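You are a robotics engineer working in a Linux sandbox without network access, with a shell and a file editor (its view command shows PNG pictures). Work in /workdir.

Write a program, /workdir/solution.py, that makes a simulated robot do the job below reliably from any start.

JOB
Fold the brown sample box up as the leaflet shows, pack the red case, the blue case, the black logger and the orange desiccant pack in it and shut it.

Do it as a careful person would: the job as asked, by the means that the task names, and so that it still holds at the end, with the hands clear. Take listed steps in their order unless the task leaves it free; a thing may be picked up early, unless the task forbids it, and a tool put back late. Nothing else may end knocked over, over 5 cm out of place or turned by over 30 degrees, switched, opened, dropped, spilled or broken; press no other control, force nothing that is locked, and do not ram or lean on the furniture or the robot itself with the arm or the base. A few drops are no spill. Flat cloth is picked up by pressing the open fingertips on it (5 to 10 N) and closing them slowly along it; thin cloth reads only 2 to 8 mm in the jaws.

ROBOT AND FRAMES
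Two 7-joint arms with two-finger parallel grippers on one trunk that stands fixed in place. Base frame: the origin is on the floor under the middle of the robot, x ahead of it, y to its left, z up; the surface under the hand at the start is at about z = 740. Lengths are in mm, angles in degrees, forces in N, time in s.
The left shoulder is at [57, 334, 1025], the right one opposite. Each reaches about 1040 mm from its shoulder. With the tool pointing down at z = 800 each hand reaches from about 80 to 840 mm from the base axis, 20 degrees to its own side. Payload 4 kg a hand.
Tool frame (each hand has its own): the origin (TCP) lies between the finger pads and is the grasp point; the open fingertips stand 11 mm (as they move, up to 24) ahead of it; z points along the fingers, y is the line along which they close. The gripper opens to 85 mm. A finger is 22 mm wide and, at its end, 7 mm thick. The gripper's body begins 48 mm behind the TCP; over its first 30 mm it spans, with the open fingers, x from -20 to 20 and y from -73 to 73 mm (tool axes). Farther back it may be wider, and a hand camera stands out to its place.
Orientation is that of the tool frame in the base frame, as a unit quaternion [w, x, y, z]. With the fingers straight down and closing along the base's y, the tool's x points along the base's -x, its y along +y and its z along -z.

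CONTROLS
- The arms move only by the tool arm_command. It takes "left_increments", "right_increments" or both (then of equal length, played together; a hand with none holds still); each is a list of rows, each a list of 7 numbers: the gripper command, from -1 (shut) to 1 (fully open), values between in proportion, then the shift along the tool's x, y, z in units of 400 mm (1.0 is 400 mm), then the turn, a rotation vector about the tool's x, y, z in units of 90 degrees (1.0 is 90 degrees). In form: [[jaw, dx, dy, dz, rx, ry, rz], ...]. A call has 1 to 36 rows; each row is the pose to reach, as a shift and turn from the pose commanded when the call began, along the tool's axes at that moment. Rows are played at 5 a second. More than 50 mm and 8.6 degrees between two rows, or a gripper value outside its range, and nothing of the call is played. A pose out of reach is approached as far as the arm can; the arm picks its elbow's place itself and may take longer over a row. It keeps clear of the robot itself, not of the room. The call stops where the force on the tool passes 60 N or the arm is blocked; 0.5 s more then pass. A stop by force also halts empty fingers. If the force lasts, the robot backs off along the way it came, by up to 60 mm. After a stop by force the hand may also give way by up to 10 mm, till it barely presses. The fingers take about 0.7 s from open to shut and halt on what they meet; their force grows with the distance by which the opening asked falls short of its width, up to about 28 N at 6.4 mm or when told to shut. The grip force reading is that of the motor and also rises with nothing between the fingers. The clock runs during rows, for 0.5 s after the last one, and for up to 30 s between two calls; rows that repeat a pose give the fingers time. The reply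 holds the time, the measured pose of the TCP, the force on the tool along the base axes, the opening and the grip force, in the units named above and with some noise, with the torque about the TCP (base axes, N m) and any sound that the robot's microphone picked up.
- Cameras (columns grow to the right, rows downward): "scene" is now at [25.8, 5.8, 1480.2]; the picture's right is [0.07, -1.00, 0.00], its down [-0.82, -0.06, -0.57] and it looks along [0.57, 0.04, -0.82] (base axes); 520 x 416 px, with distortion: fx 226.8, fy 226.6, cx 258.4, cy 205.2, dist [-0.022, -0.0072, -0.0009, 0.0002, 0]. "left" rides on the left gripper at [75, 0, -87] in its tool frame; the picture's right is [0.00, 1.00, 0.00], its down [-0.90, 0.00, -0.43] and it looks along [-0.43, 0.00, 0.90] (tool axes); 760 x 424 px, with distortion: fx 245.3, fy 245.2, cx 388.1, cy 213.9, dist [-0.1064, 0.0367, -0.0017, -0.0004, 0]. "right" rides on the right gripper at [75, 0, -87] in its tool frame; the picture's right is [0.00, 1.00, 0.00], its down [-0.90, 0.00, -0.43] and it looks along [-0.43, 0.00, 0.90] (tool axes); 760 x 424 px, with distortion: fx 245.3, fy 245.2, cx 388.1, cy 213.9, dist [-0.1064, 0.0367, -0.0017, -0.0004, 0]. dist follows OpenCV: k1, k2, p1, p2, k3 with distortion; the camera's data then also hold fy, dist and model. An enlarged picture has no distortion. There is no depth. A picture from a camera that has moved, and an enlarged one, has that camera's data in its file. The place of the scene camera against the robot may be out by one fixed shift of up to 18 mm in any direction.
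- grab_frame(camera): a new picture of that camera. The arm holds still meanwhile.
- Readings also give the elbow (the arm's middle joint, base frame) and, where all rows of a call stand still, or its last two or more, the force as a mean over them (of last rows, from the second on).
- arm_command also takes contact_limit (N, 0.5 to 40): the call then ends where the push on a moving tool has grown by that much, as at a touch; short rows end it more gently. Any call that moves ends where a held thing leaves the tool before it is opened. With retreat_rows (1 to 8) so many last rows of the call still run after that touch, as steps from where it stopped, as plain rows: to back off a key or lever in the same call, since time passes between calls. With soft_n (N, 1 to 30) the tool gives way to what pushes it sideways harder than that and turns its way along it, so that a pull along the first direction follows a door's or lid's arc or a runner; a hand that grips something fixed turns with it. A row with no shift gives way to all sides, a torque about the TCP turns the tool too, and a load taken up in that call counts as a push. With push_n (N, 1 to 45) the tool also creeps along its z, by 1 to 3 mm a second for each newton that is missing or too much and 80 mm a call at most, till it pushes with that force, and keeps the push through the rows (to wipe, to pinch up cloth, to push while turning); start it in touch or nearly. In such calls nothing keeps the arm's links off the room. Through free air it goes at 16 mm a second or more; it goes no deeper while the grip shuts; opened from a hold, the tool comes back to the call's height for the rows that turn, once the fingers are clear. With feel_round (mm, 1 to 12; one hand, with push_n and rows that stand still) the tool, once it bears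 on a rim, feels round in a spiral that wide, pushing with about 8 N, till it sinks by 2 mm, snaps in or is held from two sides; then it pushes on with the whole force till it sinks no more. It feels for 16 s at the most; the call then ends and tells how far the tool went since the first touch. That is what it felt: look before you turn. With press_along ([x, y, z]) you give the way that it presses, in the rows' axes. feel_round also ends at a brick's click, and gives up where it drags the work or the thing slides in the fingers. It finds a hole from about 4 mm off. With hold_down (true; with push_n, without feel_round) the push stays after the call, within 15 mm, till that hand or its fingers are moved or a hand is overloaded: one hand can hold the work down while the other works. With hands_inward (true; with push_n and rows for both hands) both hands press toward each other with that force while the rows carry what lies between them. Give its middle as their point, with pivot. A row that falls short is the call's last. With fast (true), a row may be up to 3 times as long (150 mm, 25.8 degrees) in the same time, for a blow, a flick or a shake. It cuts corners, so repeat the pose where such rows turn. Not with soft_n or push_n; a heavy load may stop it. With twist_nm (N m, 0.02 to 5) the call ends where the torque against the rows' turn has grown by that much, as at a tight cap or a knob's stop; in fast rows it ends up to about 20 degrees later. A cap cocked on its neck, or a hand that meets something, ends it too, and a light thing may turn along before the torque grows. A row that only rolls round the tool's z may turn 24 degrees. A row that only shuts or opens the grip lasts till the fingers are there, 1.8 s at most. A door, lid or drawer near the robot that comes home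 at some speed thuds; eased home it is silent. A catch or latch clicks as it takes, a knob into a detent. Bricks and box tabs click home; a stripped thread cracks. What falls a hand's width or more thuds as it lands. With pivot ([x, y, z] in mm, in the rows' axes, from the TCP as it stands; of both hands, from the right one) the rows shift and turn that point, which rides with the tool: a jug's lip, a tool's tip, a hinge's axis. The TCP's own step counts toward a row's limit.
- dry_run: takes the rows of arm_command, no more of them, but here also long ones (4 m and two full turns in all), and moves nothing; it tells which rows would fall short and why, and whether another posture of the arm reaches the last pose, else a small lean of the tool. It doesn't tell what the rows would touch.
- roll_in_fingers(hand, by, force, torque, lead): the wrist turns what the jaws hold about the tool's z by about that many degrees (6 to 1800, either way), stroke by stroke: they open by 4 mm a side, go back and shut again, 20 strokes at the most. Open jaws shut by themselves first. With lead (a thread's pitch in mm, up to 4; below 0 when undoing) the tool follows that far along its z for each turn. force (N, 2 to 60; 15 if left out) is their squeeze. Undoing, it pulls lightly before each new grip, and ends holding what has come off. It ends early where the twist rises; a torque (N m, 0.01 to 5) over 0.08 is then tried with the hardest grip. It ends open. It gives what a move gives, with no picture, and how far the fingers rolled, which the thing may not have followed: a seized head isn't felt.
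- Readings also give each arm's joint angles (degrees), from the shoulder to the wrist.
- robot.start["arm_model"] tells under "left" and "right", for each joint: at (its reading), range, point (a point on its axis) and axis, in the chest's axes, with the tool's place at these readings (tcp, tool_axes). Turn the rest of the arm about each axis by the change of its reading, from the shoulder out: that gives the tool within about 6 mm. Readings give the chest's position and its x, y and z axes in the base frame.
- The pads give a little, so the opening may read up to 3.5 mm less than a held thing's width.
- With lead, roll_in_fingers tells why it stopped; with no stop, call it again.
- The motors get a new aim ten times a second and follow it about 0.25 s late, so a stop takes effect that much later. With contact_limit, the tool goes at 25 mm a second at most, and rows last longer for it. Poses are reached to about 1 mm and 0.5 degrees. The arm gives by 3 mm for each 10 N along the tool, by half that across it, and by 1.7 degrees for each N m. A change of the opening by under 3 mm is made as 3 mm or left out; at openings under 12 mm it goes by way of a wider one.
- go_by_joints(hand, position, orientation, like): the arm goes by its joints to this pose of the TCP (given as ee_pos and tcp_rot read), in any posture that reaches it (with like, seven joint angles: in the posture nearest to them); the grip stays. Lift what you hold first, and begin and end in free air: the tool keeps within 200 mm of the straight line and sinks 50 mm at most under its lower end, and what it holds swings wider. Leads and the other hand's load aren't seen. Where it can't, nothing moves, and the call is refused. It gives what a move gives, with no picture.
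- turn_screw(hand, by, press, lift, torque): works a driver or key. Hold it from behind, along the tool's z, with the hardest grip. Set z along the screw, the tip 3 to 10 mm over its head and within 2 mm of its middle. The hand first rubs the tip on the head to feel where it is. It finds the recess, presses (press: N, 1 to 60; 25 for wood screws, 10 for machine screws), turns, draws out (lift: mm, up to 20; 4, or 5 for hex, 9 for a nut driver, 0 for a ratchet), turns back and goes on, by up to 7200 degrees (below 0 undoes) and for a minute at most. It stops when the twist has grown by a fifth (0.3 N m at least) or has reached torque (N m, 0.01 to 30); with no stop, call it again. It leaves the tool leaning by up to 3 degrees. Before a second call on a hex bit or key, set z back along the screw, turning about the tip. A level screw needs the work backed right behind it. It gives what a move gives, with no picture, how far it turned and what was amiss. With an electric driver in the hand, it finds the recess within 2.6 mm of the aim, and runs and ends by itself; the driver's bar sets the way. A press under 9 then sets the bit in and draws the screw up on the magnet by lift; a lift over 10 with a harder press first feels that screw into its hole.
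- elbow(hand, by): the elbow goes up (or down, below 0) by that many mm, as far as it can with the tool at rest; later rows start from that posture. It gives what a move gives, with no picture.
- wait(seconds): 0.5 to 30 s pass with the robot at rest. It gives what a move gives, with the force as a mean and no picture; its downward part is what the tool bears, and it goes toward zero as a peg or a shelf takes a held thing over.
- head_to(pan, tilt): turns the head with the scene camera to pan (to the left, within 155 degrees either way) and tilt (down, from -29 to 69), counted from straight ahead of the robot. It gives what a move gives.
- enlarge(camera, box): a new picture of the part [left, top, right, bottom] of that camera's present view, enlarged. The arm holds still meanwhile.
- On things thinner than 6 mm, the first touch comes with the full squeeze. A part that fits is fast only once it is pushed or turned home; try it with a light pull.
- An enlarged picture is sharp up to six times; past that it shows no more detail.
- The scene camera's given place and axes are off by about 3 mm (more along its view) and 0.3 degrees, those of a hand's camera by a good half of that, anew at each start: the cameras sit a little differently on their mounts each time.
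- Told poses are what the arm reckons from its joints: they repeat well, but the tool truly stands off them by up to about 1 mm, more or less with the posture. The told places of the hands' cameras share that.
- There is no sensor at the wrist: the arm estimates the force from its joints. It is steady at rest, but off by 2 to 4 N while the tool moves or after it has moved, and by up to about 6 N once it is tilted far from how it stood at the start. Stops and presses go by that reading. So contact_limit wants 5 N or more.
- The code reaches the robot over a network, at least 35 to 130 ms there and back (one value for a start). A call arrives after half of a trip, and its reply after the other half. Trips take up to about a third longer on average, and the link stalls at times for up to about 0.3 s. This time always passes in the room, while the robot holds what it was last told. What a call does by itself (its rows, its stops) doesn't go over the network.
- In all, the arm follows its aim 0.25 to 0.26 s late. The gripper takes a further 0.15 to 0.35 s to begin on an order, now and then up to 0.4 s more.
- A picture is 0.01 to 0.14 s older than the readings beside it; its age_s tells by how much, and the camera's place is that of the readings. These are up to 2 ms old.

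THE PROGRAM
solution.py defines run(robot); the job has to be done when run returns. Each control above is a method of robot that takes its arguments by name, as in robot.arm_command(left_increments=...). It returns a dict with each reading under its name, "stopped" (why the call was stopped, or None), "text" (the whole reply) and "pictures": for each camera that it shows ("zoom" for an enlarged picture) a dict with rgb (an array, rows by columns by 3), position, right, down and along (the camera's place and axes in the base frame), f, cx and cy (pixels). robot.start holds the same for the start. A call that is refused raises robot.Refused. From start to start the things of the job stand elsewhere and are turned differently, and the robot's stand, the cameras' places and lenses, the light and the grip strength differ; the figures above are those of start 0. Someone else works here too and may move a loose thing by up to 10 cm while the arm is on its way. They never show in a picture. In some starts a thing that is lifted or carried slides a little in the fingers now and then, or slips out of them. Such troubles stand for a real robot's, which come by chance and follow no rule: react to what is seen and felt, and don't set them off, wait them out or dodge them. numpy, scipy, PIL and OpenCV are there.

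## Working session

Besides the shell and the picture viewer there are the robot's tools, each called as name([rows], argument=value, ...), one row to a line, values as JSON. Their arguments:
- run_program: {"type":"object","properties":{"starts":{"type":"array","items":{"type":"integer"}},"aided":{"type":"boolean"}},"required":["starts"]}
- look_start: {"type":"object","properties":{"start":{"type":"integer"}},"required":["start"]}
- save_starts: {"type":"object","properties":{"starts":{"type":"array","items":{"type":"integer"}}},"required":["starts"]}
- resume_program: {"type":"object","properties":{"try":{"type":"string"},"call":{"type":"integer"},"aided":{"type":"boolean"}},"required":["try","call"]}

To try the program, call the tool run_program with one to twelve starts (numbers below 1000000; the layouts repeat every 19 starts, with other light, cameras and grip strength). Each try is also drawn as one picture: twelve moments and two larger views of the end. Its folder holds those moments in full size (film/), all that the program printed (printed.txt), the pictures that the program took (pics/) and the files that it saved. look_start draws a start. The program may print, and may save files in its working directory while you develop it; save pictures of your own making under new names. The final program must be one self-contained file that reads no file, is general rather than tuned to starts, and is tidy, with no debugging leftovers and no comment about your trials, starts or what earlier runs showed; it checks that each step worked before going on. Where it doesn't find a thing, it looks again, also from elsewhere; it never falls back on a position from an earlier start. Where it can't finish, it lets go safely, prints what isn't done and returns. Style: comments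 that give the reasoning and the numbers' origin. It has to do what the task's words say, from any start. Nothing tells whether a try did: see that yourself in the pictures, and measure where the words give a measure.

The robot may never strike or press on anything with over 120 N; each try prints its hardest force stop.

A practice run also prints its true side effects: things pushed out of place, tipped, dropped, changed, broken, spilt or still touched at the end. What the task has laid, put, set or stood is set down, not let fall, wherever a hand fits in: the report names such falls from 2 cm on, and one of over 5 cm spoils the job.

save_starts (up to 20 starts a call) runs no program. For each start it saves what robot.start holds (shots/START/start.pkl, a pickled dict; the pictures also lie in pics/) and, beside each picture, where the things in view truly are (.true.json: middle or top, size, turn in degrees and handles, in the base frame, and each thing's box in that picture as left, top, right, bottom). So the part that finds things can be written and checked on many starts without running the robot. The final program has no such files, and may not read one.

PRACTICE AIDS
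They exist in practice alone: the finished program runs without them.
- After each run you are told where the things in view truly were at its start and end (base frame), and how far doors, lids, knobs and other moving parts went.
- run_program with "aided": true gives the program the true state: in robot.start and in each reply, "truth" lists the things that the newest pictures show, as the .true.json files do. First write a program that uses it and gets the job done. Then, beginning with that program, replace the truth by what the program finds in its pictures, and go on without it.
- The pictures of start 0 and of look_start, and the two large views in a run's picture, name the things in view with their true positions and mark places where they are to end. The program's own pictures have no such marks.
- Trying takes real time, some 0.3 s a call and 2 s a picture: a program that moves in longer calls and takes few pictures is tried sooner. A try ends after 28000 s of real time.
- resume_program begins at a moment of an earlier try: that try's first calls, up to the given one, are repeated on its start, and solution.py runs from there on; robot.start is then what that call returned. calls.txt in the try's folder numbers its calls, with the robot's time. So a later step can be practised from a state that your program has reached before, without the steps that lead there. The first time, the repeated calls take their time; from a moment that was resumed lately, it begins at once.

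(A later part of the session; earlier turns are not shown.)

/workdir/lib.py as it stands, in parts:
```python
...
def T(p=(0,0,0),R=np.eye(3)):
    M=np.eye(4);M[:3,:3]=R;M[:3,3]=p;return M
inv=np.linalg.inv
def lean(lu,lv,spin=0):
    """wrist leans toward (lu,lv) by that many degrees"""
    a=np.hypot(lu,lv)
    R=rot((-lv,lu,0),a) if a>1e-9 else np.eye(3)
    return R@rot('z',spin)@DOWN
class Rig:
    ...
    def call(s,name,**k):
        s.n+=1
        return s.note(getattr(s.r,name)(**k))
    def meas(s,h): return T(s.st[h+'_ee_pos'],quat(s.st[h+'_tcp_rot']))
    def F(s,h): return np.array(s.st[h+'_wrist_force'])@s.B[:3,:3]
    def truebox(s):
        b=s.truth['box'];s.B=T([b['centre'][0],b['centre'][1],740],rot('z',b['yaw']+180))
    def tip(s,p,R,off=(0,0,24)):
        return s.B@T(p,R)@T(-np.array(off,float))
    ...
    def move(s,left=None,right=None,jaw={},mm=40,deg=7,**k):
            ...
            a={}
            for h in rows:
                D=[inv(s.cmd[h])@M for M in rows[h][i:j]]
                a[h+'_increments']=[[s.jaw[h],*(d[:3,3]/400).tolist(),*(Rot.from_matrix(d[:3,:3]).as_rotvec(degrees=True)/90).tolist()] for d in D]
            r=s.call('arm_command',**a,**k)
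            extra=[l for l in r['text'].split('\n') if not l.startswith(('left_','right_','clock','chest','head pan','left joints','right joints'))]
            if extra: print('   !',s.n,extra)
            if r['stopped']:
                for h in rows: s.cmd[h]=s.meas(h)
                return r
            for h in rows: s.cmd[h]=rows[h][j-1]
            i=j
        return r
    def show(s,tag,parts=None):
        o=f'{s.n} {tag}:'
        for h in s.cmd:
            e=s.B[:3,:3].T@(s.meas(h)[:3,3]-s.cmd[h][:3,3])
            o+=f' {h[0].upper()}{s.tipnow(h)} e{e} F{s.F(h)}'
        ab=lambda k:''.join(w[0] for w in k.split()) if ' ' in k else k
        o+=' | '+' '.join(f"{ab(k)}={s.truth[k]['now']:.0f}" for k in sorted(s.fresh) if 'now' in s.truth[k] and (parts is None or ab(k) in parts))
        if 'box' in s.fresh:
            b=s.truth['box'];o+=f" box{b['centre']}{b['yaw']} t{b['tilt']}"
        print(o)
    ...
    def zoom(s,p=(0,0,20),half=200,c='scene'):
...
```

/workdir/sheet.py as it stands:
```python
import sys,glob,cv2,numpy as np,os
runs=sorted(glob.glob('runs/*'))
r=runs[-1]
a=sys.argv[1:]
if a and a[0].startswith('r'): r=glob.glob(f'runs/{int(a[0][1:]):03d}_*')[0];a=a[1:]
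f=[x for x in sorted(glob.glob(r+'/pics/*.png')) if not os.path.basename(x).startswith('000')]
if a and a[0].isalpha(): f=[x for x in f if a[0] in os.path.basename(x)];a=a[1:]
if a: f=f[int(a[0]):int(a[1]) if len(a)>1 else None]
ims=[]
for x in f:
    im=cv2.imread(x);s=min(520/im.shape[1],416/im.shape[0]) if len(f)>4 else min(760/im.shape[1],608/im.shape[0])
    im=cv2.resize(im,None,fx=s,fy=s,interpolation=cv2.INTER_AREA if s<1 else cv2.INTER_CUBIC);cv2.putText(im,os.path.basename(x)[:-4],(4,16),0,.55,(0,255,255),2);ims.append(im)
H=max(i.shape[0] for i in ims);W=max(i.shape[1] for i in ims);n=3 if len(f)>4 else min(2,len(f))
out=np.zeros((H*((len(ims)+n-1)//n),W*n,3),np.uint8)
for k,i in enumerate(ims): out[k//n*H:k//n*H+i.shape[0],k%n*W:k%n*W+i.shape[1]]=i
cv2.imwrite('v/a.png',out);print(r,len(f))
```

run_program(starts=[1], aided=true)

```text
start 1: the program ran to its end; ended at 28 s after 16 calls; force stops 0; side effects: box is still touched; picture: runs/009_start1/film.png
truly, at the start (base frame, mm): brown sample box middle [504.0, -158.0, 741.0], turned -179.0 degrees; red case middle [476.0, 166.0, 755.0], turned -88.0 degrees; brown sample box inside top [504.0, -159.0, 743.0], turned -179.0 degrees; blue case middle [548.0, 165.0, 755.0], turned -95.0 degrees; black logger middle [620.0, 164.0, 754.0], turned -89.0 degrees; orange desiccant pack middle [692.0, 163.0, 755.0], turned -93.0 degrees; brown sample box front wall middle [501.0, -52.0, 741.0], turned to -0.0 degrees (shut 90.0, open 0.0); brown sample box wall top middle [500.0, -25.0, 741.0], turned to -0.0 degrees (shut 90.0, open 0.0); brown sample box left side middle [619.0, -155.0, 741.0], turned to 0.0 degrees (shut 90.0, open 0.0); brown sample box left front ear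 middle [616.0, -47.0, 741.0], turned to -0.0 degrees (shut 90.0, open 0.0); brown sample box inner wall middle [500.0, 2.0, 741.0], turned to -0.0 degrees (shut 90.0, open 0.0); brown sample box right side middle [388.0, -161.0, 741.0], turned to 0.0 degrees (shut 90.0, open 0.0); brown sample box right front ear middle [385.0, -53.0, 741.0], turned to -0.0 degrees (shut 90.0, open 0.0); brown sample box back wall middle [506.0, -263.0, 741.0], turned to -0.0 degrees (shut 90.0, open 0.0); leaflet middle [776.0, -190.0, 873.0], turned -101.0 degrees; brown sample box left back ear middle [622.0, -260.0, 741.0], turned to 0.0 degrees (shut 90.0, open 0.0)
truly, at the end (base frame, mm): brown sample box middle [508.0, -160.0, 741.0], turned -179.0 degrees; red case middle [476.0, 166.0, 755.0], turned -88.0 degrees; brown sample box inside top [508.0, -162.0, 743.0], turned -179.0 degrees; blue case middle [548.0, 165.0, 755.0], turned -95.0 degrees; black logger middle [620.0, 164.0, 754.0], turned -89.0 degrees; orange desiccant pack middle [692.0, 163.0, 755.0], turned -93.0 degrees; brown sample box right side middle [393.0, -163.0, 747.0], turned to 13.7 degrees (shut 90.0, open 0.0); brown sample box front wall middle [505.0, -54.0, 741.0], turned to 0.0 degrees (shut 90.0, open 0.0); brown sample box back wall middle [511.0, -266.0, 741.0], turned to 0.1 degrees (shut 90.0, open 0.0); brown sample box left side middle [624.0, -157.0, 741.0], turned to 0.1 degrees (shut 90.0, open 0.0); brown sample box right front ear middle [391.0, -55.0, 747.0], turned to -0.0 degrees (shut 90.0, open 0.0); brown sample box right back ear middle [396.0, -268.0, 747.0], turned to 0.1 degrees (shut 90.0, open 0.0); brown sample box wall top middle [505.0, -27.0, 742.0], turned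 to -0.0 degrees (shut 90.0, open 0.0); brown sample box left front ear middle [621.0, -49.0, 742.0], turned to 0.0 degrees (shut 90.0, open 0.0); brown sample box left back ear middle [626.0, -262.0, 742.0], turned to 0.1 degrees (shut 90.0, open 0.0); brown sample box inner wall middle [504.0, 0.0, 742.0], turned to -0.0 degrees (shut 90.0, open 0.0)
truly, parts that move: brown sample box front wall turns from 90 (shut) to 0 (open) degrees: -0 at the start, -0 to -0 on the way, 0 at the end; brown sample box wall top turns from 90 (shut) to 0 (open) degrees: -0 at the start, -0 to -0 on the way, -0 at the end; brown sample box left side turns from 90 (shut) to 0 (open) degrees: 0 at the start, 0 to 0.1 on the way, 0.1 at the end; brown sample box left front ear turns from 90 (shut) to 0 (open) degrees: -0 at the start, -0 to -0 on the way, 0 at the end; brown sample box inner wall turns from 90 (shut) to 0 (open) degrees: -0 at the start, -0 to -0 on the way, -0 at the end; brown sample box right side turns from 90 (shut) to 0 (open) degrees: 0 at the start, 0 to 35.6 on the way, 13.7 at the end; brown sample box right front ear turns from 90 (shut) to 0 (open) degrees: -0 at the start, -0 to -0 on the way, -0 at the end; brown sample box back wall turns from 90 (shut) to 0 (open) degrees: -0 at the start, -0 to 0.1 on the way, 0.1 at the end
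6 push: L[ 1.3 -0.6  4.7] e[ 3.9 -2.3 24.8] F[-4.3  5.4 35.4] R[-141.9   -1.2    0.2] e[-6.5 -1.1  0.7] F[-11.7   1.2   5. ] | rs=0 box[506.0, -159.0, 741.0]-179.0 t0
7 a8: L[ 2.3 -1.1  4.8] e[ 4.9 -2.8 24.9] F[-2.7  4.1 34.7] R[-141.    -1.5    2.7] e[-6.1 -1.4 -2.2] F[-9.5 -1.4 -0.9] | rs=3 box[506.0, -159.0, 741.0]-179.0 t0
8 a16: L[ 2.6 -1.2  4.8] e[ 5.2 -2.9 24.9] F[-2.4  3.8 34.5] R[-140.2   -1.9    7.5] e[-6.6 -1.8 -2.7] F[-10.2  -0.6  -0.6] | rs=9 box[507.0, -159.0, 741.0]-179.0 t0
9 a24: L[ 3.  -1.4  4.7] e[ 5.5 -3.  24.8] F[-1.5  3.2 34.1] R[-138.8   -2.2   11.9] e[-7.5 -2.  -3.4] F[-11.8  -0.2  -2.5] | rs=14 box[507.0, -160.0, 741.0]-179.0 t0
10 a32: L[ 3.2 -1.5  4.7] e[ 5.7 -3.1 24.8] F[-1.1  2.9 33.9] R[-136.5   -2.1   17.4] e[-7.4 -1.9 -2.7] F[-11.1  -0.4  -0.8] | rs=21 box[508.0, -160.0, 741.0]-179.0 t0
11 a40: L[ 3.5 -1.5  4.6] e[ 6.  -3.1 24.7] F[-0.7  2.7 33.8] R[-133.7   -2.1   22. ] e[-7.6 -2.  -2.4] F[-12.5  -0.9   2.3] | rs=28 box[508.0, -160.0, 741.0]-179.0 t0
12 a50: L[ 3.8 -1.7  4.9] e[ 6.3 -3.3 25. ] F[-0.5  2.5 33.5] R[-130.4   -2.1   27.5] e[-8.2 -1.9 -1.7] F[-13.5  -0.5   3.3] | rs=36 box[508.0, -160.0, 741.0]-179.0 t0
15 back: L[ 3.9 -1.7  4.9] e[ 6.4 -3.3 25. ] F[-0.7  2.5 33.8] R[-151.5   -0.1   12.2] e[ 0.5 -0.1  0.2] F[-0.7  0.   0.1] | rs=14 box[508.0, -160.0, 741.0]-179.0 t0
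16 5s: L[ 3.9 -1.7  4.9] e[ 6.4 -3.3 25. ] F[-0.7  2.6 33.9] R[-151.5    0.2   11.7] e[ 0.5  0.1 -0.3] F[-1.   0.2  0.2] | rs=14 box[508.0, -160.0, 741.0]-179.0 t0
```

```bash
cd /workdir; cat >> lib.py <<'E'

def sind(a): return np.sin(np.radians(a))
def cosd(a): return np.cos(np.radians(a))
def reach(w): return 24-57.5*(0.995-np.sqrt(1-((w/2-5.8)/57.5)**2))
def jawcmd(w): return float(np.clip(w/42.5-1,-1,1))
SPIN0={'left':-50,'right':-320}
def split(h,R):
    up=-R[:,2];a=np.degrees(np.arccos(np.clip(up[2],-1,1)));n=np.hypot(*up[:2])
    l=up[:2]/n*a if n>1e-9 else np.zeros(2)
    S=lean(*l).T@R
    sp=-np.degrees(np.arctan2(S[1,0],S[0,0]))
    return np.r_[l,(sp-SPIN0[h])%360+SPIN0[h]]
def swing(h,A,Bm):
    a,b=split(h,A[:3,:3]),split(h,Bm[:3,:3]);n=int(np.abs(b-a).max()/30)+1
    return [T(A[:3,3]+(Bm[:3,3]-A[:3,3])*i/n,lean(*(a+(b-a)*i/n))) for i in range(1,n+1)]
def raised(M,z):
    M=M.copy();M[2,3]=max(M[2,3],740+z);return M
OTHER={'left':'right','right':'left'}
def go(g,h,M,w=None,z=130):
    g.move(**{h:raised(g.cmd[h],z)})
    g.move(**{h:swing(h,g.cmd[h],raised(M,z))+[M]},jaw={} if w is None else {h:jawcmd(w)},mm=45,deg=8)
def park(g,h,z=130):
    s=1 if h=='left' else -1
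    M=raised(g.cmd[h],z);N=raised(M,220);N[:3,3]=(g.B@[0,s*230,220,1])[:3]
    g.move(**{h:[M,N]})
def hold(g,h,u,v,R,w=80,F=30):
    off=(0,0,reach(w))
    go(g,h,g.tip((u,v,15),R,off),w)
    f0=g.F(h)[2];z=-4
    for i in range(3):
        g.move(**{h:g.tip((u,v,z),R,off)},mm=6)
        f=g.F(h)[2]-f0;depth=g.meas(h)[2,3]-g.cmd[h][2,3]
        if f>F-3:break
        z-=min(16,(F-f)*depth/max(f,3))
    g.show('hold',[])
def edge_off(g,R,d):
    """tip edge of the shut fingers that faces direction d (box axes)"""
    return (0,7*np.sign(R[:,1]@d),24)
def flap(g,h,o,out,L,spin,peaks,name,i0=12,zt=32):
    o=np.r_[o,0.];out=np.r_[out,0.]
    def P(x,z,l=0):
        R=lean(*(out[:2]*l),spin);return g.tip(o+out*x+[0,0,z],R,edge_off(g,R,-out))
    go(g,h,P(L+8,12),0)
    g.move(**{h:P(L+6,-.5)},mm=6)
    g.truebox()
    g.move(**{h:P(L-i0,-.5)},mm=3);g.show('push',[name])
    g.move(**{h:[P(L*cosd(a)-i0+max(0,a-25)*.16,-.5+.8*L*sind(a),max(0,a-30)*.3) for a in range(5,51,5)]},mm=3);g.show('lift',[name])
    for th in peaks:
        x=(zt-1.5)/np.tan(np.radians(th))+1.5/sind(th);dx=-5
        for k in range(2):
            g.move(**{h:P(x+dx,zt,12)},mm=4);g.truebox()
            e=inv(P(x,zt,12))@g.meas(h);e=(g.B[:3,:3].T@P(x,zt,12)[:3,:3]@e[:3,3])
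            if k==0:dx-=e@out
        g.show(f'peak{th} err{e}',[name])
        g.move(**{h:P(x+24,zt,12)},mm=6);g.show('rest',[name])
def ear(g,h,su,sv,spin,peak,name,r=40,z=20):
    R=lean(0,sv*8,spin)
    def P(a,gap=0):
        d=np.array([-su*sind(a),sv*cosd(a),0]);n=np.array([su*cosd(a),sv*sind(a),0])
        half=7*abs(n[0])+10*abs(n[1])
        return g.tip(np.array([su*91.5,sv*78.3,z])+d*r+n*(1.5+half+gap),R)
    g.truebox()
    go(g,h,P(0,14),0)
    g.move(**{h:[P(a) for a in np.linspace(0,peak,10)]},mm=6);g.show('ear',[name])
    g.move(**{h:[P(peak-35)]},mm=8);g.show('rest',[name])
E
cat > exp.py <<'E'
def run(robot):
    g=Rig(robot);g.truebox()
    g.call('head_to',pan=-18,tilt=58)
    park(g,'right')
    hold(g,'left',10,0,lean(12,0,180))
    flap(g,'right',(-91.5,0),(-1,0),48.5,-270,(90,105,112),'rs')
    g.zoom();g.show('all')
    park(g,'right');g.move(left=raised(g.cmd['left'],130));g.truebox()
    hold(g,'left',-10,0,lean(-12,0,0))
    flap(g,'right',(91.5,0),(1,0),48.5,-270,(112,),'ls')
    g.zoom();g.show('all')
    park(g,'right');g.move(left=raised(g.cmd['left'],130));g.truebox()
    hold(g,'left',0,35,lean(0,10,270),F=15)
    g.zoom()
    ear(g,'right',-1,-1,-270,110,'rbe')
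    ear(g,'right',1,-1,-270,110,'lbe')
    park(g,'right');park(g,'left');g.truebox()
    hold(g,'right',0,-35,lean(0,-10,-270),F=15)
    g.zoom()
    ear(g,'left',-1,1,270,110,'rfe')
    ear(g,'left',1,1,270,110,'lfe')
    park(g,'left')
    g.zoom();g.show('all')
E
cat lib.py exp.py > solution.py
cat > out.sh <<'E'
#!/bin/bash
r=$(ls -d runs/* | tail -1); cut -c1-260 $r/printed.txt | head -${1:-100}
E
chmod +x out.sh
```

```text
(no output)
```

run_program(starts=[1], aided=true)

```text
start 1: the program ran to its end; ended at 151 s after 74 calls; force stops 0; side effects: box is still touched; picture: runs/010_start1/film.png
truly, at the start (base frame, mm): brown sample box middle [504.0, -158.0, 741.0], turned -179.0 degrees; red case middle [476.0, 166.0, 755.0], turned -88.0 degrees; brown sample box inside top [504.0, -159.0, 743.0], turned -179.0 degrees; blue case middle [548.0, 165.0, 755.0], turned -95.0 degrees; black logger middle [620.0, 164.0, 754.0], turned -89.0 degrees; orange desiccant pack middle [692.0, 163.0, 755.0], turned -93.0 degrees; brown sample box front wall middle [501.0, -52.0, 741.0], turned to -0.0 degrees (shut 90.0, open 0.0); brown sample box wall top middle [500.0, -25.0, 741.0], turned to -0.0 degrees (shut 90.0, open 0.0); brown sample box left side middle [619.0, -155.0, 741.0], turned to 0.0 degrees (shut 90.0, open 0.0); brown sample box left front ear middle [616.0, -47.0, 741.0], turned to -0.0 degrees (shut 90.0, open 0.0); brown sample box inner wall middle [500.0, 2.0, 741.0], turned to -0.0 degrees (shut 90.0, open 0.0); brown sample box right side middle [388.0, -161.0, 741.0], turned to 0.0 degrees (shut 90.0, open 0.0); brown sample box right front ear middle [385.0, -53.0, 741.0], turned to -0.0 degrees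 (shut 90.0, open 0.0); brown sample box back wall middle [506.0, -263.0, 741.0], turned to -0.0 degrees (shut 90.0, open 0.0); leaflet middle [776.0, -190.0, 873.0], turned -101.0 degrees; brown sample box left back ear middle [622.0, -260.0, 741.0], turned to 0.0 degrees (shut 90.0, open 0.0)
truly, at the end (base frame, mm): brown sample box middle [507.0, -161.0, 741.0], turned -179.0 degrees; red case middle [476.0, 166.0, 755.0], turned -88.0 degrees; brown sample box inside top [507.0, -162.0, 743.0], turned -179.0 degrees; blue case middle [548.0, 165.0, 755.0], turned -95.0 degrees; black logger middle [620.0, 164.0, 754.0], turned -89.0 degrees; orange desiccant pack middle [692.0, 163.0, 755.0], turned -93.0 degrees; brown sample box back wall middle [510.0, -267.0, 741.0], turned to 0.1 degrees (shut 90.0, open 0.0); brown sample box left side middle [616.0, -159.0, 758.0], turned to 43.3 degrees (shut 90.0, open 0.0); brown sample box right side middle [392.0, -163.0, 742.0], turned to 0.1 degrees (shut 90.0, open 0.0); brown sample box left back ear middle [619.0, -264.0, 757.0], turned to -1.5 degrees (shut 90.0, open 0.0); brown sample box right back ear middle [394.0, -268.0, 742.0], turned to 0.1 degrees (shut 90.0, open 0.0); brown sample box front wall middle [505.0, -55.0, 742.0], turned to 0.2 degrees (shut 90.0, open 0.0); brown sample box lid middle [512.0, -367.0, 742.0], turned to -0.1 degrees (shut 90.0, open 0.0); brown sample box wall top middle [505.0, -28.0, 742.0], turned to -0.0 degrees (shut 90.0, open 0.0); brown sample box left front ear middle [615.0, -51.0, 757.0], turned to -1.5 degrees (shut 90.0, open 0.0); brown sample box right front ear middle [390.0, -56.0, 742.0], turned to 0.0 degrees (shut 90.0, open 0.0)
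truly, parts that move: brown sample box front wall turns from 90 (shut) to 0 (open) degrees: -0 at the start, -0 to 0.3 on the way, 0.2 at the end; brown sample box wall top turns from 90 (shut) to 0 (open) degrees: -0 at the start, -0 to -0 on the way, -0 at the end; brown sample box left side turns from 90 (shut) to 0 (open) degrees: 0 at the start, 0 to 110.4 on the way, 43.3 at the end; brown sample box left front ear turns from 90 (shut) to 0 (open) degrees: -0 at the start, -2.6 to 0.2 on the way, -1.5 at the end; brown sample box inner wall turns from 90 (shut) to 0 (open) degrees: -0 at the start, -0 to -0 on the way, -0 at the end; brown sample box right side turns from 90 (shut) to 0 (open) degrees: 0 at the start, 0 to 0.1 on the way, 0.1 at the end; brown sample box right front ear turns from 90 (shut) to 0 (open) degrees: -0 at the start, -0 to -0 on the way, 0 at the end; brown sample box back wall turns from 90 (shut) to 0 (open) degrees: -0 at the start, -0 to 0.2 on the way, 0.1 at the end
9.0 t0
40 peak112 err[-1.9  0.4  9.3]: L[-7.1 -1.9 -7.9] e[-0.6 -3.2 19.7] F[-4.3  6.1 27.5] R[85.7  0.5 39.8] e[-0.7  0.4  9.3] F[-3.2  0.2 14.8] | ls=108 box[507.0, -161.0, 741.0]-179.0 t0
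41 rest: L[-7.2 -1.9 -8. ] e[-0.6 -3.2 19.7] F[-4.4  6.2 27.5] R[113.5   0.5  39.6] e[1.7 0.4 9.1] F[ 2.4 -0.4 12.6] | ls=74 box[507.0, -161.0, 741.0]-179.0 t0
42 all: L[-7.2 -1.9 -8. ] e[-0.6 -3.2 19.7] F[-4.4  6.2 27.5] R[113.5   0.5  39.6] e[1.7 0.4 9.1] F[ 2.4 -0.4 12.6] | bw=0 fw=0 lbe=0 lfe=0 ls=74 rbe=0 rfe=0 rs=0 wt=-0 box[507.0, -161.0, 741.0]-179.0 t0
   ! 44 ['stopped in row 3 (left hand): the held thing left the tool; the commanded pose is now the measured one']
48 hold: L[ 0.9 32.  -6.7] e[ 0.9 -1.1  8.1] F[-2.   2.2 13.3] R[  -4.9 -229.7  196.6] e[0.1 0.3 0.1] F[ 0.2  0.6 -0.7] |  box[507.0, -161.0, 741.0]-179.0 t0
52 ear: L[ 1.1 31.8 -6.7] e[ 1.1 -1.3  8.1] F[-1.7  1.7 13.3] R[-50.3 -76.6  20.7] e[-0.9  0.5  0.7] F[-0.9 -1.4  0.4] | rbe=0 box[507.0, -161.0, 741.0]-179.0 t0
53 rest: L[ 1.1 31.8 -6.7] e[ 1.1 -1.3  8.1] F[-1.7  1.7 13.4] R[ -57. -101.   21.] e[-0.8  0.2  1. ] F[-0.3 -0.3 -0.5] | rbe=0 box[507.0, -161.0, 741.0]-179.0 t0
56 ear: L[ 1.4 31.6 -6.7] e[ 1.4 -1.4  8.1] F[-1.9  0.5 13.2] R[ 48.4 -76.9  20.8] e[-1.   0.2  0.8] F[0.1 1.  0.9] | lbe=-2 box[507.0, -161.0, 741.0]-179.0 t0
57 rest: L[ 1.4 31.6 -6.7] e[ 1.4 -1.4  8.1] F[-2.   0.7 13.3] R[  55.7 -100.8   20.9] e[-0.5  0.3  0.9] F[-1.4  0.9  0.9] | lbe=-2 box[507.0, -161.0, 741.0]-179.0 t0
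63 hold: L[ -0.8 225.9 196. ] e[-0.8  0.  -0.4] F[-0.3 -0.3  0.2] R[ -0.  -32.7  -7.7] e[0.1 0.5 9.4] F[-3.8 -1.5 19.5] |  box[507.0, -161.0, 741.0]-179.0 t0
67 ear: L[-49.7  76.8  19. ] e[-0.3 -0.3 -1. ] F[-0.1  1.5 -1.6] R[  0.1 -32.7  -7.7] e[0.2 0.5 9.4] F[-3.6 -1.5 19.5] | rfe=0 box[507.0, -161.0, 741.0]-179.0 t0
68 rest: L[-56.9 101.5  20.1] e[-0.7  0.5  0. ] F[ 0.5 -0.1 -1.2] R[  0.1 -32.7  -7.7] e[0.2 0.5 9.4] F[-3.6 -1.5 19.2] | rfe=0 box[507.0, -161.0, 741.0]-179.0 t0
71 ear: L[49.7 77.1 20.2] e[0.3 0.1 0.2] F[-0.4 -0.2  0.4] R[  0.1 -32.7  -7.6] e[0.3 0.4 9.5] F[-2.  -0.6 19.1] | lfe=-2 box[507.0, -161.0, 741.0]-179.0 t0
72 rest: L[ 56.7 100.6  20.6] e[ 0.5 -0.4  0.5] F[-1.  -0.4  0. ] R[  0.2 -32.7  -7.6] e[0.3 0.4 9.5] F[-2.  -0.6 19.3] | lfe=-2 box[507.0, -161.0, 741.0]-179.0 t0
74 all: L[  0.3 225.9 195.7] e[ 0.3 -0.7 -0.5] F[-0.3  0.4  1. ] R[  0.3 -32.7  -7.4] e[0.5 0.4 9.7] F[-1.9 -0.5 18.6] | bw=0 fw=0 lbe=-2 lfe=-2 ls=43 lid=-0 rbe=0 rfe=0 rs=0 wt=-0 box[507.0, -161.0, 741.0]-179.0 t0
```

```bash
cd /workdir; ./out.sh 18; python3 sheet.py zoom
```

```text
8 hold: L[ 8.7 -1.6 -8. ] e[ 0.7 -1.7 22.2] F[-8.6  4.8 30.4] R[  -0.7 -229.6  196.5] e[-0.8  0.4  0.5] F[ 0.   1.3 -0.2] |  box[504.0, -158.0, 741.0]-179.0 t0
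13 push: L[11.9 -1.8 -8.5] e[ 3.8 -1.8 21.8] F[-4.5  4.6 28.9] R[-140.5   -0.8    0. ] e[-5.1 -0.8  0.5] F[-9.1 -0.7  4.9] | rs=-0 box[507.0, -159.0, 741.0]-179.0 t0
14 lift: L[14.2 -2.3 -8.5] e[ 6.  -2.1 21.8] F[-1.6  3.4 27.8] R[-121.    -0.1   28.6] e[ 0.6 -0.   0.1] F[ 0.   1.1 -1. ] | rs=0 box[509.0, -160.0, 741.0]-179.0 t0
16 peak90 err[ 5.2 -0.7 -0.8]: L[ 9.2 -0.3 -8.5] e[ 6.  -2.2 21.8] F[-1.8  3.5 28.1] R[-94.7  -0.7  29.7] e[ 0.6 -0.7 -0.8] F[-0.2 -0.1 -0.1] | rs=0 box[509.0, -160.0, 741.0]-179.0 t0
17 rest: L[ 9.2 -0.3 -8.5] e[ 6.  -2.2 21.8] F[-1.7  3.7 28.1] R[-123.9   -0.2   29.9] e[ 0.  -0.2 -0.6] F[-1.4  0.3  0.2] | rs=0 box[509.0, -160.0, 741.0]-179.0 t0
19 peak105 err[-0.8 -0.1 -0.2]: L[ 9.2 -0.3 -8.5] e[ 6.  -2.2 21.8] F[-1.8  3.5 28.1] R[-92.6  -0.1  30.3] e[ 0.2 -0.1 -0.2] F[ 0.   0.2 -1.5] | rs=0 box[509.0, -160.0, 741.0]-179.0 t0
20 rest: L[ 9.2 -0.3 -8.5] e[ 6.  -2.2 21.8] F[-1.7  3.5 28.1] R[-115.1    0.2   30.5] e[ 0.7  0.1 -0. ] F[-0.7  0.3  0. ] | rs=0 box[509.0, -160.0, 741.0]-179.0 t0
22 peak112 err[-1.2 -0.3 -0.1]: L[ 8.2 -0.3 -8.5] e[ 6.  -2.2 21.8] F[-1.7  3.4 28.2] R[-88.9  -0.3  30.4] e[ 0.3 -0.3 -0.1] F[ 0.3 -1.1  0.5] | rs=0 box[510.0, -160.0, 741.0]-179.0 t0
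23 rest: L[ 8.3 -0.3 -8.6] e[ 6.1 -2.2 21.7] F[-1.5  3.4 28. ] R[-111.4   -0.2   30.3] e[ 0.3 -0.2 -0.2] F[ 0.2  1.4 -1.7] | rs=0 box[510.0, -160.0, 741.0]-179.0 t0
25 all: L[ 8.3 -0.3 -8.6] e[ 6.1 -2.2 21.7] F[-1.5  3.4 28. ] R[-111.4   -0.2   30.3] e[ 0.3 -0.2 -0.2] F[ 0.2  1.4 -1.7] | bw=0 fw=0 iw=-0 lbe=0 lfe=0 ls=0 rbe=0 rfe=0 rs=0 wt=-0 box[510.0, -160.0, 741.0]-179.0 t0
   ! 27 ['stopped in row 3 (left hand): the held thing left the tool; the commanded pose is now the measured one']
33 hold: L[-6.9 -1.7 -7.9] e[ 0.7 -2.  19.7] F[-3.8  7.3 28.1] R[   6.6 -229.9  196.6] e[-0.3  0.2  0.1] F[-1.5  0.5  1.8] |  box[508.0, -160.0, 741.0]-179.0 t0
37 push: L[-7.9 -2.5 -8.3] e[-0.2 -2.9 19.4] F[-4.3  6.7 28. ] R[143.7  -1.3   3.4] e[ 8.1 -1.3  3.9] F[14.8 -0.3  1.4] | ls=4 box[507.0, -161.0, 741.0]-179.0 t0
38 lift: L[-8.3 -3.  -8. ] e[-0.7 -3.3 19.7] F[-4.7  6.4 27.9] R[127.3  -1.7  34.9] e[ 5.2 -1.7  6.4] F[ 8.6 -1.3  5.2] | ls=48 box[507.0, -161.0, 741.0]-179.0 t0
40 peak112 err[-1.9  0.4  9.3]: L[-7.1 -1.9 -7.9] e[-0.6 -3.2 19.7] F[-4.3  6.1 27.5] R[85.7  0.5 39.8] e[-0.7  0.4  9.3] F[-3.2  0.2 14.8] | ls=108 box[507.0, -161.0, 741.0]-179.0 t0
41 rest: L[-7.2 -1.9 -8. ] e[-0.6 -3.2 19.7] F[-4.4  6.2 27.5] R[113.5   0.5  39.6] e[1.7 0.4 9.1] F[ 2.4 -0.4 12.6] | ls=74 box[507.0, -161.0, 741.0]-179.0 t0
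42 all: L[-7.2 -1.9 -8. ] e[-0.6 -3.2 19.7] F[-4.4  6.2 27.5] R[113.5   0.5  39.6] e[1.7 0.4 9.1] F[ 2.4 -0.4 12.6] | bw=0 fw=0 lbe=0 lfe=0 ls=74 rbe=0 rfe=0 rs=0 wt=-0 box[507.0, -161.0, 741.0]-179.0 t0
   ! 44 ['stopped in row 3 (left hand): the held thing left the tool; the commanded pose is now the measured one']
runs/010_start1 5
```

View /workdir/v/a.png

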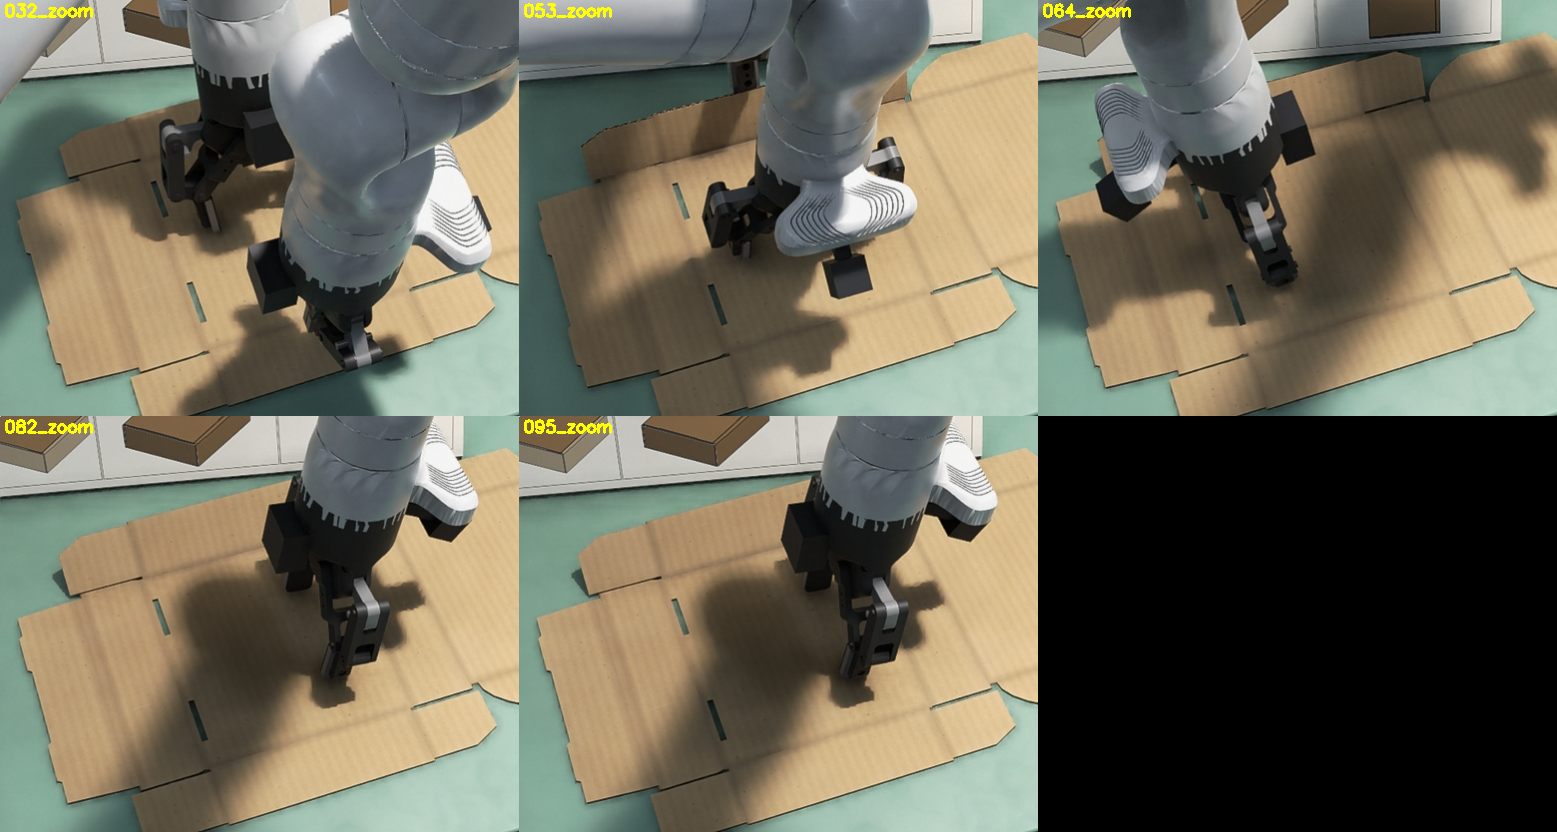

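```bash
cd /workdir; python3 - <<'E'
s=open('lib.py').read()
s=s.replace("""                for h in rows: s.cmd[h]=s.meas(h)
                return r
""","""                for h in rows: s.cmd[h]=s.meas(h)
                if 'left the tool' in r['stopped'] and k.pop('again',True):
                    return s.move(**{h:rows[h][-1] for h in rows},mm=mm,deg=deg,**k)
                return r
""")
s=s.replace("def hold(g,h,u,v,R,w=80,F=30)","def hold(g,h,u,v,R,w=85,F=30)")
s=s.replace("""        for h in s.cmd:
            e=""","""        for h in hs or s.cmd:
            e=""").replace("def show(s,tag,parts=None):","def show(s,tag,parts=None,hs=None):")
s=s.replace("if 'box' in s.fresh:","if 'box' in s.fresh and not hs:")
open('lib.py','w').write(s)
E
cat > exp.py <<'E'
def run(robot):
    g=Rig(robot);g.truebox()
    g.call('head_to',pan=-18,tilt=58)
    park(g,'right')
    hold(g,'left',30,0,lean(12,0,180))
    h='right';o=np.array([-91.5,0,0]);out=np.array([-1.,0,0]);L=48.5
    S=lambda t:g.show(t,['rs'],['right'])
    def Q(x,z,l=12,w=20):
        R=lean(*(out[:2]*l),-270);return g.tip(o+out*x+[0,0,z],R,(0,w/2*np.sign(R[:,1]@out),reach(w)))
    go(g,h,Q(L+8,12),20);g.truebox()
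    g.move(right=Q(L+5,0.5),mm=6);S('down')
    g.move(right=Q(L-9,0.5),mm=3);S('push')
    for a in (5,10,20,30,45):
        g.move(right=Q(L*cosd(a)-9,.5+.85*L*sind(a),12+a*.3),mm=3);S(f'a{a}')
    g.move(right=Q(L+15,10),mm=5);S('rest')
    if g.truth['right side']['now']<8: return
    def P(th,r=41,l=10):
        R=lean(*(out[:2]*l),-270)
        x=r*cosd(th)+1.5*sind(th);z=1.5+r*sind(th)-1.5*cosd(th)
        if th<90: x=L*cosd(th)+1.5
        return g.tip(o+out*x+[0,0,z],R,edge_off(g,R,-out))
    g.move(right=[raised(g.cmd[h],30),raised(P(10),30)@T((0,0,0))],jaw={h:-1})
    for peak,wait in ((65,0),(95,0),(95,20),(125,0),(125,0),(155,0),(180,0),(180,20)):
        a0=g.truth['right side']['now']-12
        g.truebox()
        M=P(a0);M[:3,3]+=g.B[:3,:3]@out*6
        g.move(right=[raised(M,40),M,*[P(a) for a in np.linspace(a0,peak,12)]],mm=8);S(f'peak{peak}')
        if wait: g.call('wait',seconds=wait);S('held')
        g.move(right=[*[P(a) for a in np.linspace(peak,a0+10,12)],M],mm=8);S('rest')
    g.call('wait',seconds=30);S('30s')
E
cat lib.py exp.py > solution.py
```

```text
(no output)
```

run_program(starts=[1], aided=true)

```text
start 1: the program ran to its end; ended at 36 s after 19 calls; force stops 0; side effects: none; picture: runs/011_start1/film.png
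truly, at the start (base frame, mm): brown sample box middle [504.0, -158.0, 741.0], turned -179.0 degrees; red case middle [476.0, 166.0, 755.0], turned -88.0 degrees; brown sample box inside top [504.0, -159.0, 743.0], turned -179.0 degrees; blue case middle [548.0, 165.0, 755.0], turned -95.0 degrees; black logger middle [620.0, 164.0, 754.0], turned -89.0 degrees; orange desiccant pack middle [692.0, 163.0, 755.0], turned -93.0 degrees; brown sample box front wall middle [501.0, -52.0, 741.0], turned to -0.0 degrees (shut 90.0, open 0.0); brown sample box wall top middle [500.0, -25.0, 741.0], turned to -0.0 degrees (shut 90.0, open 0.0); brown sample box left side middle [619.0, -155.0, 741.0], turned to 0.0 degrees (shut 90.0, open 0.0); brown sample box left front ear middle [616.0, -47.0, 741.0], turned to -0.0 degrees (shut 90.0, open 0.0); brown sample box inner wall middle [500.0, 2.0, 741.0], turned to -0.0 degrees (shut 90.0, open 0.0); brown sample box right side middle [388.0, -161.0, 741.0], turned to 0.0 degrees (shut 90.0, open 0.0); brown sample box right front ear middle [385.0, -53.0, 741.0], turned to -0.0 degrees (shut 90.0, open 0.0); brown sample box back wall middle [506.0, -263.0, 741.0], turned to -0.0 degrees (shut 90.0, open 0.0); leaflet middle [776.0, -190.0, 873.0], turned -101.0 degrees; brown sample box left back ear middle [622.0, -260.0, 741.0], turned to 0.0 degrees (shut 90.0, open 0.0)
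truly, at the end (base frame, mm): brown sample box middle [511.0, -159.0, 742.0], turned -179.0 degrees; red case middle [476.0, 166.0, 755.0], turned -88.0 degrees; brown sample box inside top [511.0, -160.0, 743.0], turned -179.0 degrees; blue case middle [548.0, 165.0, 755.0], turned -95.0 degrees; black logger middle [620.0, 164.0, 754.0], turned -89.0 degrees; orange desiccant pack middle [692.0, 163.0, 755.0], turned -93.0 degrees; brown sample box right side middle [396.0, -160.0, 742.0], turned to -0.0 degrees (shut 90.0, open 0.0); brown sample box right back ear middle [397.0, -265.0, 742.0], turned to 0.0 degrees (shut 90.0, open 0.0); brown sample box left side middle [627.0, -158.0, 742.0], turned to 0.0 degrees (shut 90.0, open 0.0); brown sample box right front ear middle [395.0, -53.0, 742.0], turned to 0.0 degrees (shut 90.0, open 0.0); brown sample box front wall middle [510.0, -53.0, 742.0], turned to 0.0 degrees (shut 90.0, open 0.0); brown sample box back wall middle [512.0, -265.0, 742.0], turned to -0.0 degrees (shut 90.0, open 0.0); brown sample box wall top middle [510.0, -26.0, 742.0], turned to -0.0 degrees (shut 90.0, open 0.0); brown sample box left front ear middle [626.0, -50.0, 742.0], turned to 0.0 degrees (shut 90.0, open 0.0); brown sample box left back ear middle [628.0, -263.0, 742.0], turned to 0.0 degrees (shut 90.0, open 0.0); brown sample box inner wall middle [510.0, 1.0, 742.0], turned to -0.0 degrees (shut 90.0, open 0.0)
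truly, parts that move: brown sample box front wall turns from 90 (shut) to 0 (open) degrees: -0 at the start, -0 to -0 on the way, 0 at the end; brown sample box wall top turns from 90 (shut) to 0 (open) degrees: -0 at the start, -0 to -0 on the way, -0 at the end; brown sample box left side turns from 90 (shut) to 0 (open) degrees: 0 at the start, 0 to 0 on the way, 0 at the end; brown sample box left front ear turns from 90 (shut) to 0 (open) degrees: -0 at the start, -0 to -0 on the way, 0 at the end; brown sample box inner wall turns from 90 (shut) to 0 (open) degrees: -0 at the start, -0 to -0 on the way, -0 at the end; brown sample box right side turns from 90 (shut) to 0 (open) degrees: 0 at the start, 0 to 0 on the way, -0 at the end; brown sample box right front ear turns from 90 (shut) to 0 (open) degrees: -0 at the start, -0 to -0 on the way, 0 at the end; brown sample box back wall turns from 90 (shut) to 0 (open) degrees: -0 at the start, -0 to -0 on the way, -0 at the end
   ! 5 ['left hand out of reach, approached as far as the arm can: row 3 (row 3: joint 4 at its end (1 is at the shoulder); short by 7.0 mm and 2.0 degrees)']
8 hold: L[25.6  6.4 56.8] e[ -1.8   6.5 105.5] F[-0.7 -0.8 -0.3] R[  -0.1 -229.7  196. ] e[-0.1  0.3  0. ] F[ 1.3 -0.2  0.7] |  box[504.0, -158.0, 741.0]-179.0 t0
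12 down: R[-135.4    0.1    3.1] e[-0.2  0.2  0.4] F[-1.6 -1.4  1.9] | rs=0
13 push: R[-121.5    0.1    3.2] e[-0.3  0.1  0.5] F[-3.3 -0.5  3.5] | rs=-0
14 a5: R[-120.3   -0.2    7. ] e[ 0.9 -0.2  0.4] F[-1.1 -2.  -1.6] | rs=-0
15 a10: R[-120.2   -0.2    9.8] e[ 0.4 -0.2 -0.6] F[-1.2  1.  -0.6] | rs=-0
16 a20: R[-118.1    0.1   17.4] e[ 0.6  0.1 -0.4] F[-0.1  0.8 -1.2] | rs=-0
17 a30: R[-114.7    0.3   24.3] e[ 0.5  0.3 -0.5] F[-0.7 -0.4 -1.1] | rs=-0
18 a45: R[-108.5    0.1   34.5] e[-0.6  0.2  0.5] F[-0.1  1.3 -0.7] | rs=-0
19 rest: R[-145.4   -0.5   12.1] e[-0.2 -0.5 -0.1] F[ 0.   1.1 -0.8] | rs=-0
```

```bash
cd /workdir; ./out.sh 10
```

```text
   ! 5 ['left hand out of reach, approached as far as the arm can: row 3 (row 3: joint 4 at its end (1 is at the shoulder); short by 7.0 mm and 2.0 degrees)']
8 hold: L[25.6  6.4 56.8] e[ -1.8   6.5 105.5] F[-0.7 -0.8 -0.3] R[  -0.1 -229.7  196. ] e[-0.1  0.3  0. ] F[ 1.3 -0.2  0.7] |  box[504.0, -158.0, 741.0]-179.0 t0
12 down: R[-135.4    0.1    3.1] e[-0.2  0.2  0.4] F[-1.6 -1.4  1.9] | rs=0
13 push: R[-121.5    0.1    3.2] e[-0.3  0.1  0.5] F[-3.3 -0.5  3.5] | rs=-0
14 a5: R[-120.3   -0.2    7. ] e[ 0.9 -0.2  0.4] F[-1.1 -2.  -1.6] | rs=-0
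15 a10: R[-120.2   -0.2    9.8] e[ 0.4 -0.2 -0.6] F[-1.2  1.  -0.6] | rs=-0
16 a20: R[-118.1    0.1   17.4] e[ 0.6  0.1 -0.4] F[-0.1  0.8 -1.2] | rs=-0
17 a30: R[-114.7    0.3   24.3] e[ 0.5  0.3 -0.5] F[-0.7 -0.4 -1.1] | rs=-0
18 a45: R[-108.5    0.1   34.5] e[-0.6  0.2  0.5] F[-0.1  1.3 -0.7] | rs=-0
19 rest: R[-145.4   -0.5   12.1] e[-0.2 -0.5 -0.1] F[ 0.   1.1 -0.8] | rs=-0
```

```bash
cd /workdir; python3 - <<'E'
s=open('lib.py').read()
s=s.replace("""            for h in rows: s.cmd[h]=rows[h][j-1]
""","""            for h in rows: s.cmd[h]=s.meas(h) if h+' hand out of reach' in r['text'] and np.linalg.norm(s.meas(h)[:3,3]-rows[h][j-1][:3,3])>3 else rows[h][j-1]
""")
open('lib.py','w').write(s)
E
sed -i "s/hold(g,'left',30,0,lean(12,0,180))/hold(g,'left',25,0,lean(5,5,180))/" exp.py; cat lib.py exp.py > solution.py
```

```text
(no output)
```

run_program(starts=[18], aided=true)

```text
start 18: the program ran to its end; ended at 35 s after 19 calls; force stops 0; side effects: box is still touched; picture: runs/012_start18/film.png
truly, at the start (base frame, mm): brown sample box middle [479.0, -130.0, 741.0], turned 176.0 degrees; red case middle [416.0, 157.0, 755.0], turned -92.0 degrees; brown sample box inside top [479.0, -132.0, 743.0], turned 176.0 degrees; blue case middle [487.0, 151.0, 755.0], turned -99.0 degrees; black logger middle [559.0, 144.0, 754.0], turned -93.0 degrees; orange desiccant pack middle [631.0, 138.0, 755.0], turned -97.0 degrees; brown sample box back wall middle [471.0, -236.0, 741.0], turned to -0.0 degrees (shut 90.0, open 0.0); brown sample box left back ear middle [586.0, -244.0, 741.0], turned to 0.0 degrees (shut 90.0, open 0.0); goods board middle [523.0, 148.0, 743.0], turned -95.0 degrees; brown sample box left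 side middle [594.0, -139.0, 741.0], turned to 0.0 degrees (shut 90.0, open 0.0); brown sample box lid middle [463.0, -336.0, 741.0], turned to 0.0 degrees (shut 90.0, open 0.0); brown sample box right back ear middle [356.0, -226.0, 741.0], turned to 0.0 degrees (shut 90.0, open 0.0); manifold y valve middle [582.0, 429.0, 785.0], turned 90.0 degrees; brown sample box left lid wing middle [568.0, -347.0, 741.0], turned to 0.0 degrees (shut 90.0, open 0.0); brown sample box right side middle [363.0, -122.0, 741.0], turned to 0.0 degrees (shut 90.0, open 0.0); brown sample box front wall middle [487.0, -25.0, 741.0], turned to -0.0 degrees (shut 90.0, open 0.0)
truly, at the end (base frame, mm): brown sample box middle [485.0, -138.0, 741.0], turned 176.0 degrees; red case middle [416.0, 157.0, 755.0], turned -92.0 degrees; brown sample box inside top [485.0, -139.0, 743.0], turned 176.0 degrees; blue case middle [487.0, 151.0, 755.0], turned -99.0 degrees; black logger middle [559.0, 144.0, 754.0], turned -93.0 degrees; orange desiccant pack middle [631.0, 138.0, 755.0], turned -97.0 degrees; brown sample box right side middle [370.0, -129.0, 741.0], turned to 0.0 degrees (shut 90.0, open 0.0); brown sample box left side middle [601.0, -146.0, 742.0], turned to 0.1 degrees (shut 90.0, open 0.0); brown sample box front wall middle [494.0, -32.0, 742.0], turned to 0.1 degrees (shut 90.0, open 0.0); brown sample box right front ear middle [378.0, -22.0, 742.0], turned to 0.0 degrees (shut 90.0, open 0.0); brown sample box back wall middle [477.0, -243.0, 741.0], turned to 0.0 degrees (shut 90.0, open 0.0); brown sample box right back ear middle [362.0, -234.0, 742.0], turned to 0.1 degrees (shut 90.0, open 0.0); brown sample box wall top middle [496.0, -5.0, 742.0], turned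 to -0.0 degrees (shut 90.0, open 0.0); brown sample box left front ear middle [609.0, -39.0, 742.0], turned to 0.1 degrees (shut 90.0, open 0.0); brown sample box left back ear middle [592.0, -251.0, 742.0], turned to 0.0 degrees (shut 90.0, open 0.0); brown sample box inner wall middle [498.0, 22.0, 742.0], turned to -0.0 degrees (shut 90.0, open 0.0)
truly, parts that move: brown sample box back wall turns from 90 (shut) to 0 (open) degrees: -0 at the start, -0 to -0 on the way, 0 at the end; brown sample box left back ear turns from 90 (shut) to 0 (open) degrees: 0 at the start, 0 to 0 on the way, 0 at the end; brown sample box left side turns from 90 (shut) to 0 (open) degrees: 0 at the start, 0 to 0.1 on the way, 0.1 at the end; brown sample box lid turns from 90 (shut) to 0 (open) degrees: 0 at the start, 0 to 0 on the way, 0 at the end; brown sample box right back ear turns from 90 (shut) to 0 (open) degrees: 0 at the start, 0 to 0.1 on the way, 0.1 at the end; brown sample box left lid wing turns from 90 (shut) to 0 (open) degrees: 0 at the start, 0 to 0 on the way, 0 at the end; brown sample box right side turns from 90 (shut) to 0 (open) degrees: 0 at the start, 0 to 6.4 on the way, 0 at the end; brown sample box front wall turns from 90 (shut) to 0 (open) degrees: -0 at the start, -0 to 0.1 on the way, 0.1 at the end
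8 hold: L[26.7  0.6 -9.8] e[ 2.4  1.1 17.4] F[-5.   6.  28.3] R[  -0.6 -229.6  196.3] e[-0.6  0.4  0.3] F[-0.7  2.6  0.8] |  box[480.0, -133.0, 741.0]176.0 t0
12 down: R[-135.7    0.2    3.1] e[-0.5  0.2  0.4] F[-1.5  1.2  2.7] | rs=0
13 push: R[-126.4   -1.4    3. ] e[-5.  -1.4  0.3] F[-8.   0.2  6.3] | rs=-0
14 a5: R[-125.    -2.4    5.1] e[-3.6 -2.2 -1.4] F[-7.  -2.  -0.8] | rs=2
15 a10: R[-124.5   -2.6    9. ] e[-3.8 -2.5 -1.4] F[-5.  -2.4 -0.3] | rs=6
16 a20: R[-118.1    0.4   18.2] e[0.6 0.4 0.4] F[-0.6 -0.4  2.7] | rs=0
17 a30: R[-115.5    0.5   24.7] e[-0.3  0.4 -0.1] F[0.3 0.4 0.4] | rs=0
18 a45: R[-107.9    0.2   34.4] e[-0.   0.2  0.4] F[ 0.9 -0.2  0.5] | rs=0
19 rest: R[-144.6    0.5   12.2] e[0.5 0.6 0. ] F[2.2 0.1 0.5] | rs=0
```

```bash
cd /workdir; ./out.sh 12
```

```text
8 hold: L[26.7  0.6 -9.8] e[ 2.4  1.1 17.4] F[-5.   6.  28.3] R[  -0.6 -229.6  196.3] e[-0.6  0.4  0.3] F[-0.7  2.6  0.8] |  box[480.0, -133.0, 741.0]176.0 t0
12 down: R[-135.7    0.2    3.1] e[-0.5  0.2  0.4] F[-1.5  1.2  2.7] | rs=0
13 push: R[-126.4   -1.4    3. ] e[-5.  -1.4  0.3] F[-8.   0.2  6.3] | rs=-0
14 a5: R[-125.    -2.4    5.1] e[-3.6 -2.2 -1.4] F[-7.  -2.  -0.8] | rs=2
15 a10: R[-124.5   -2.6    9. ] e[-3.8 -2.5 -1.4] F[-5.  -2.4 -0.3] | rs=6
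16 a20: R[-118.1    0.4   18.2] e[0.6 0.4 0.4] F[-0.6 -0.4  2.7] | rs=0
17 a30: R[-115.5    0.5   24.7] e[-0.3  0.4 -0.1] F[0.3 0.4 0.4] | rs=0
18 a45: R[-107.9    0.2   34.4] e[-0.   0.2  0.4] F[ 0.9 -0.2  0.5] | rs=0
19 rest: R[-144.6    0.5   12.2] e[0.5 0.6 0. ] F[2.2 0.1 0.5] | rs=0
```

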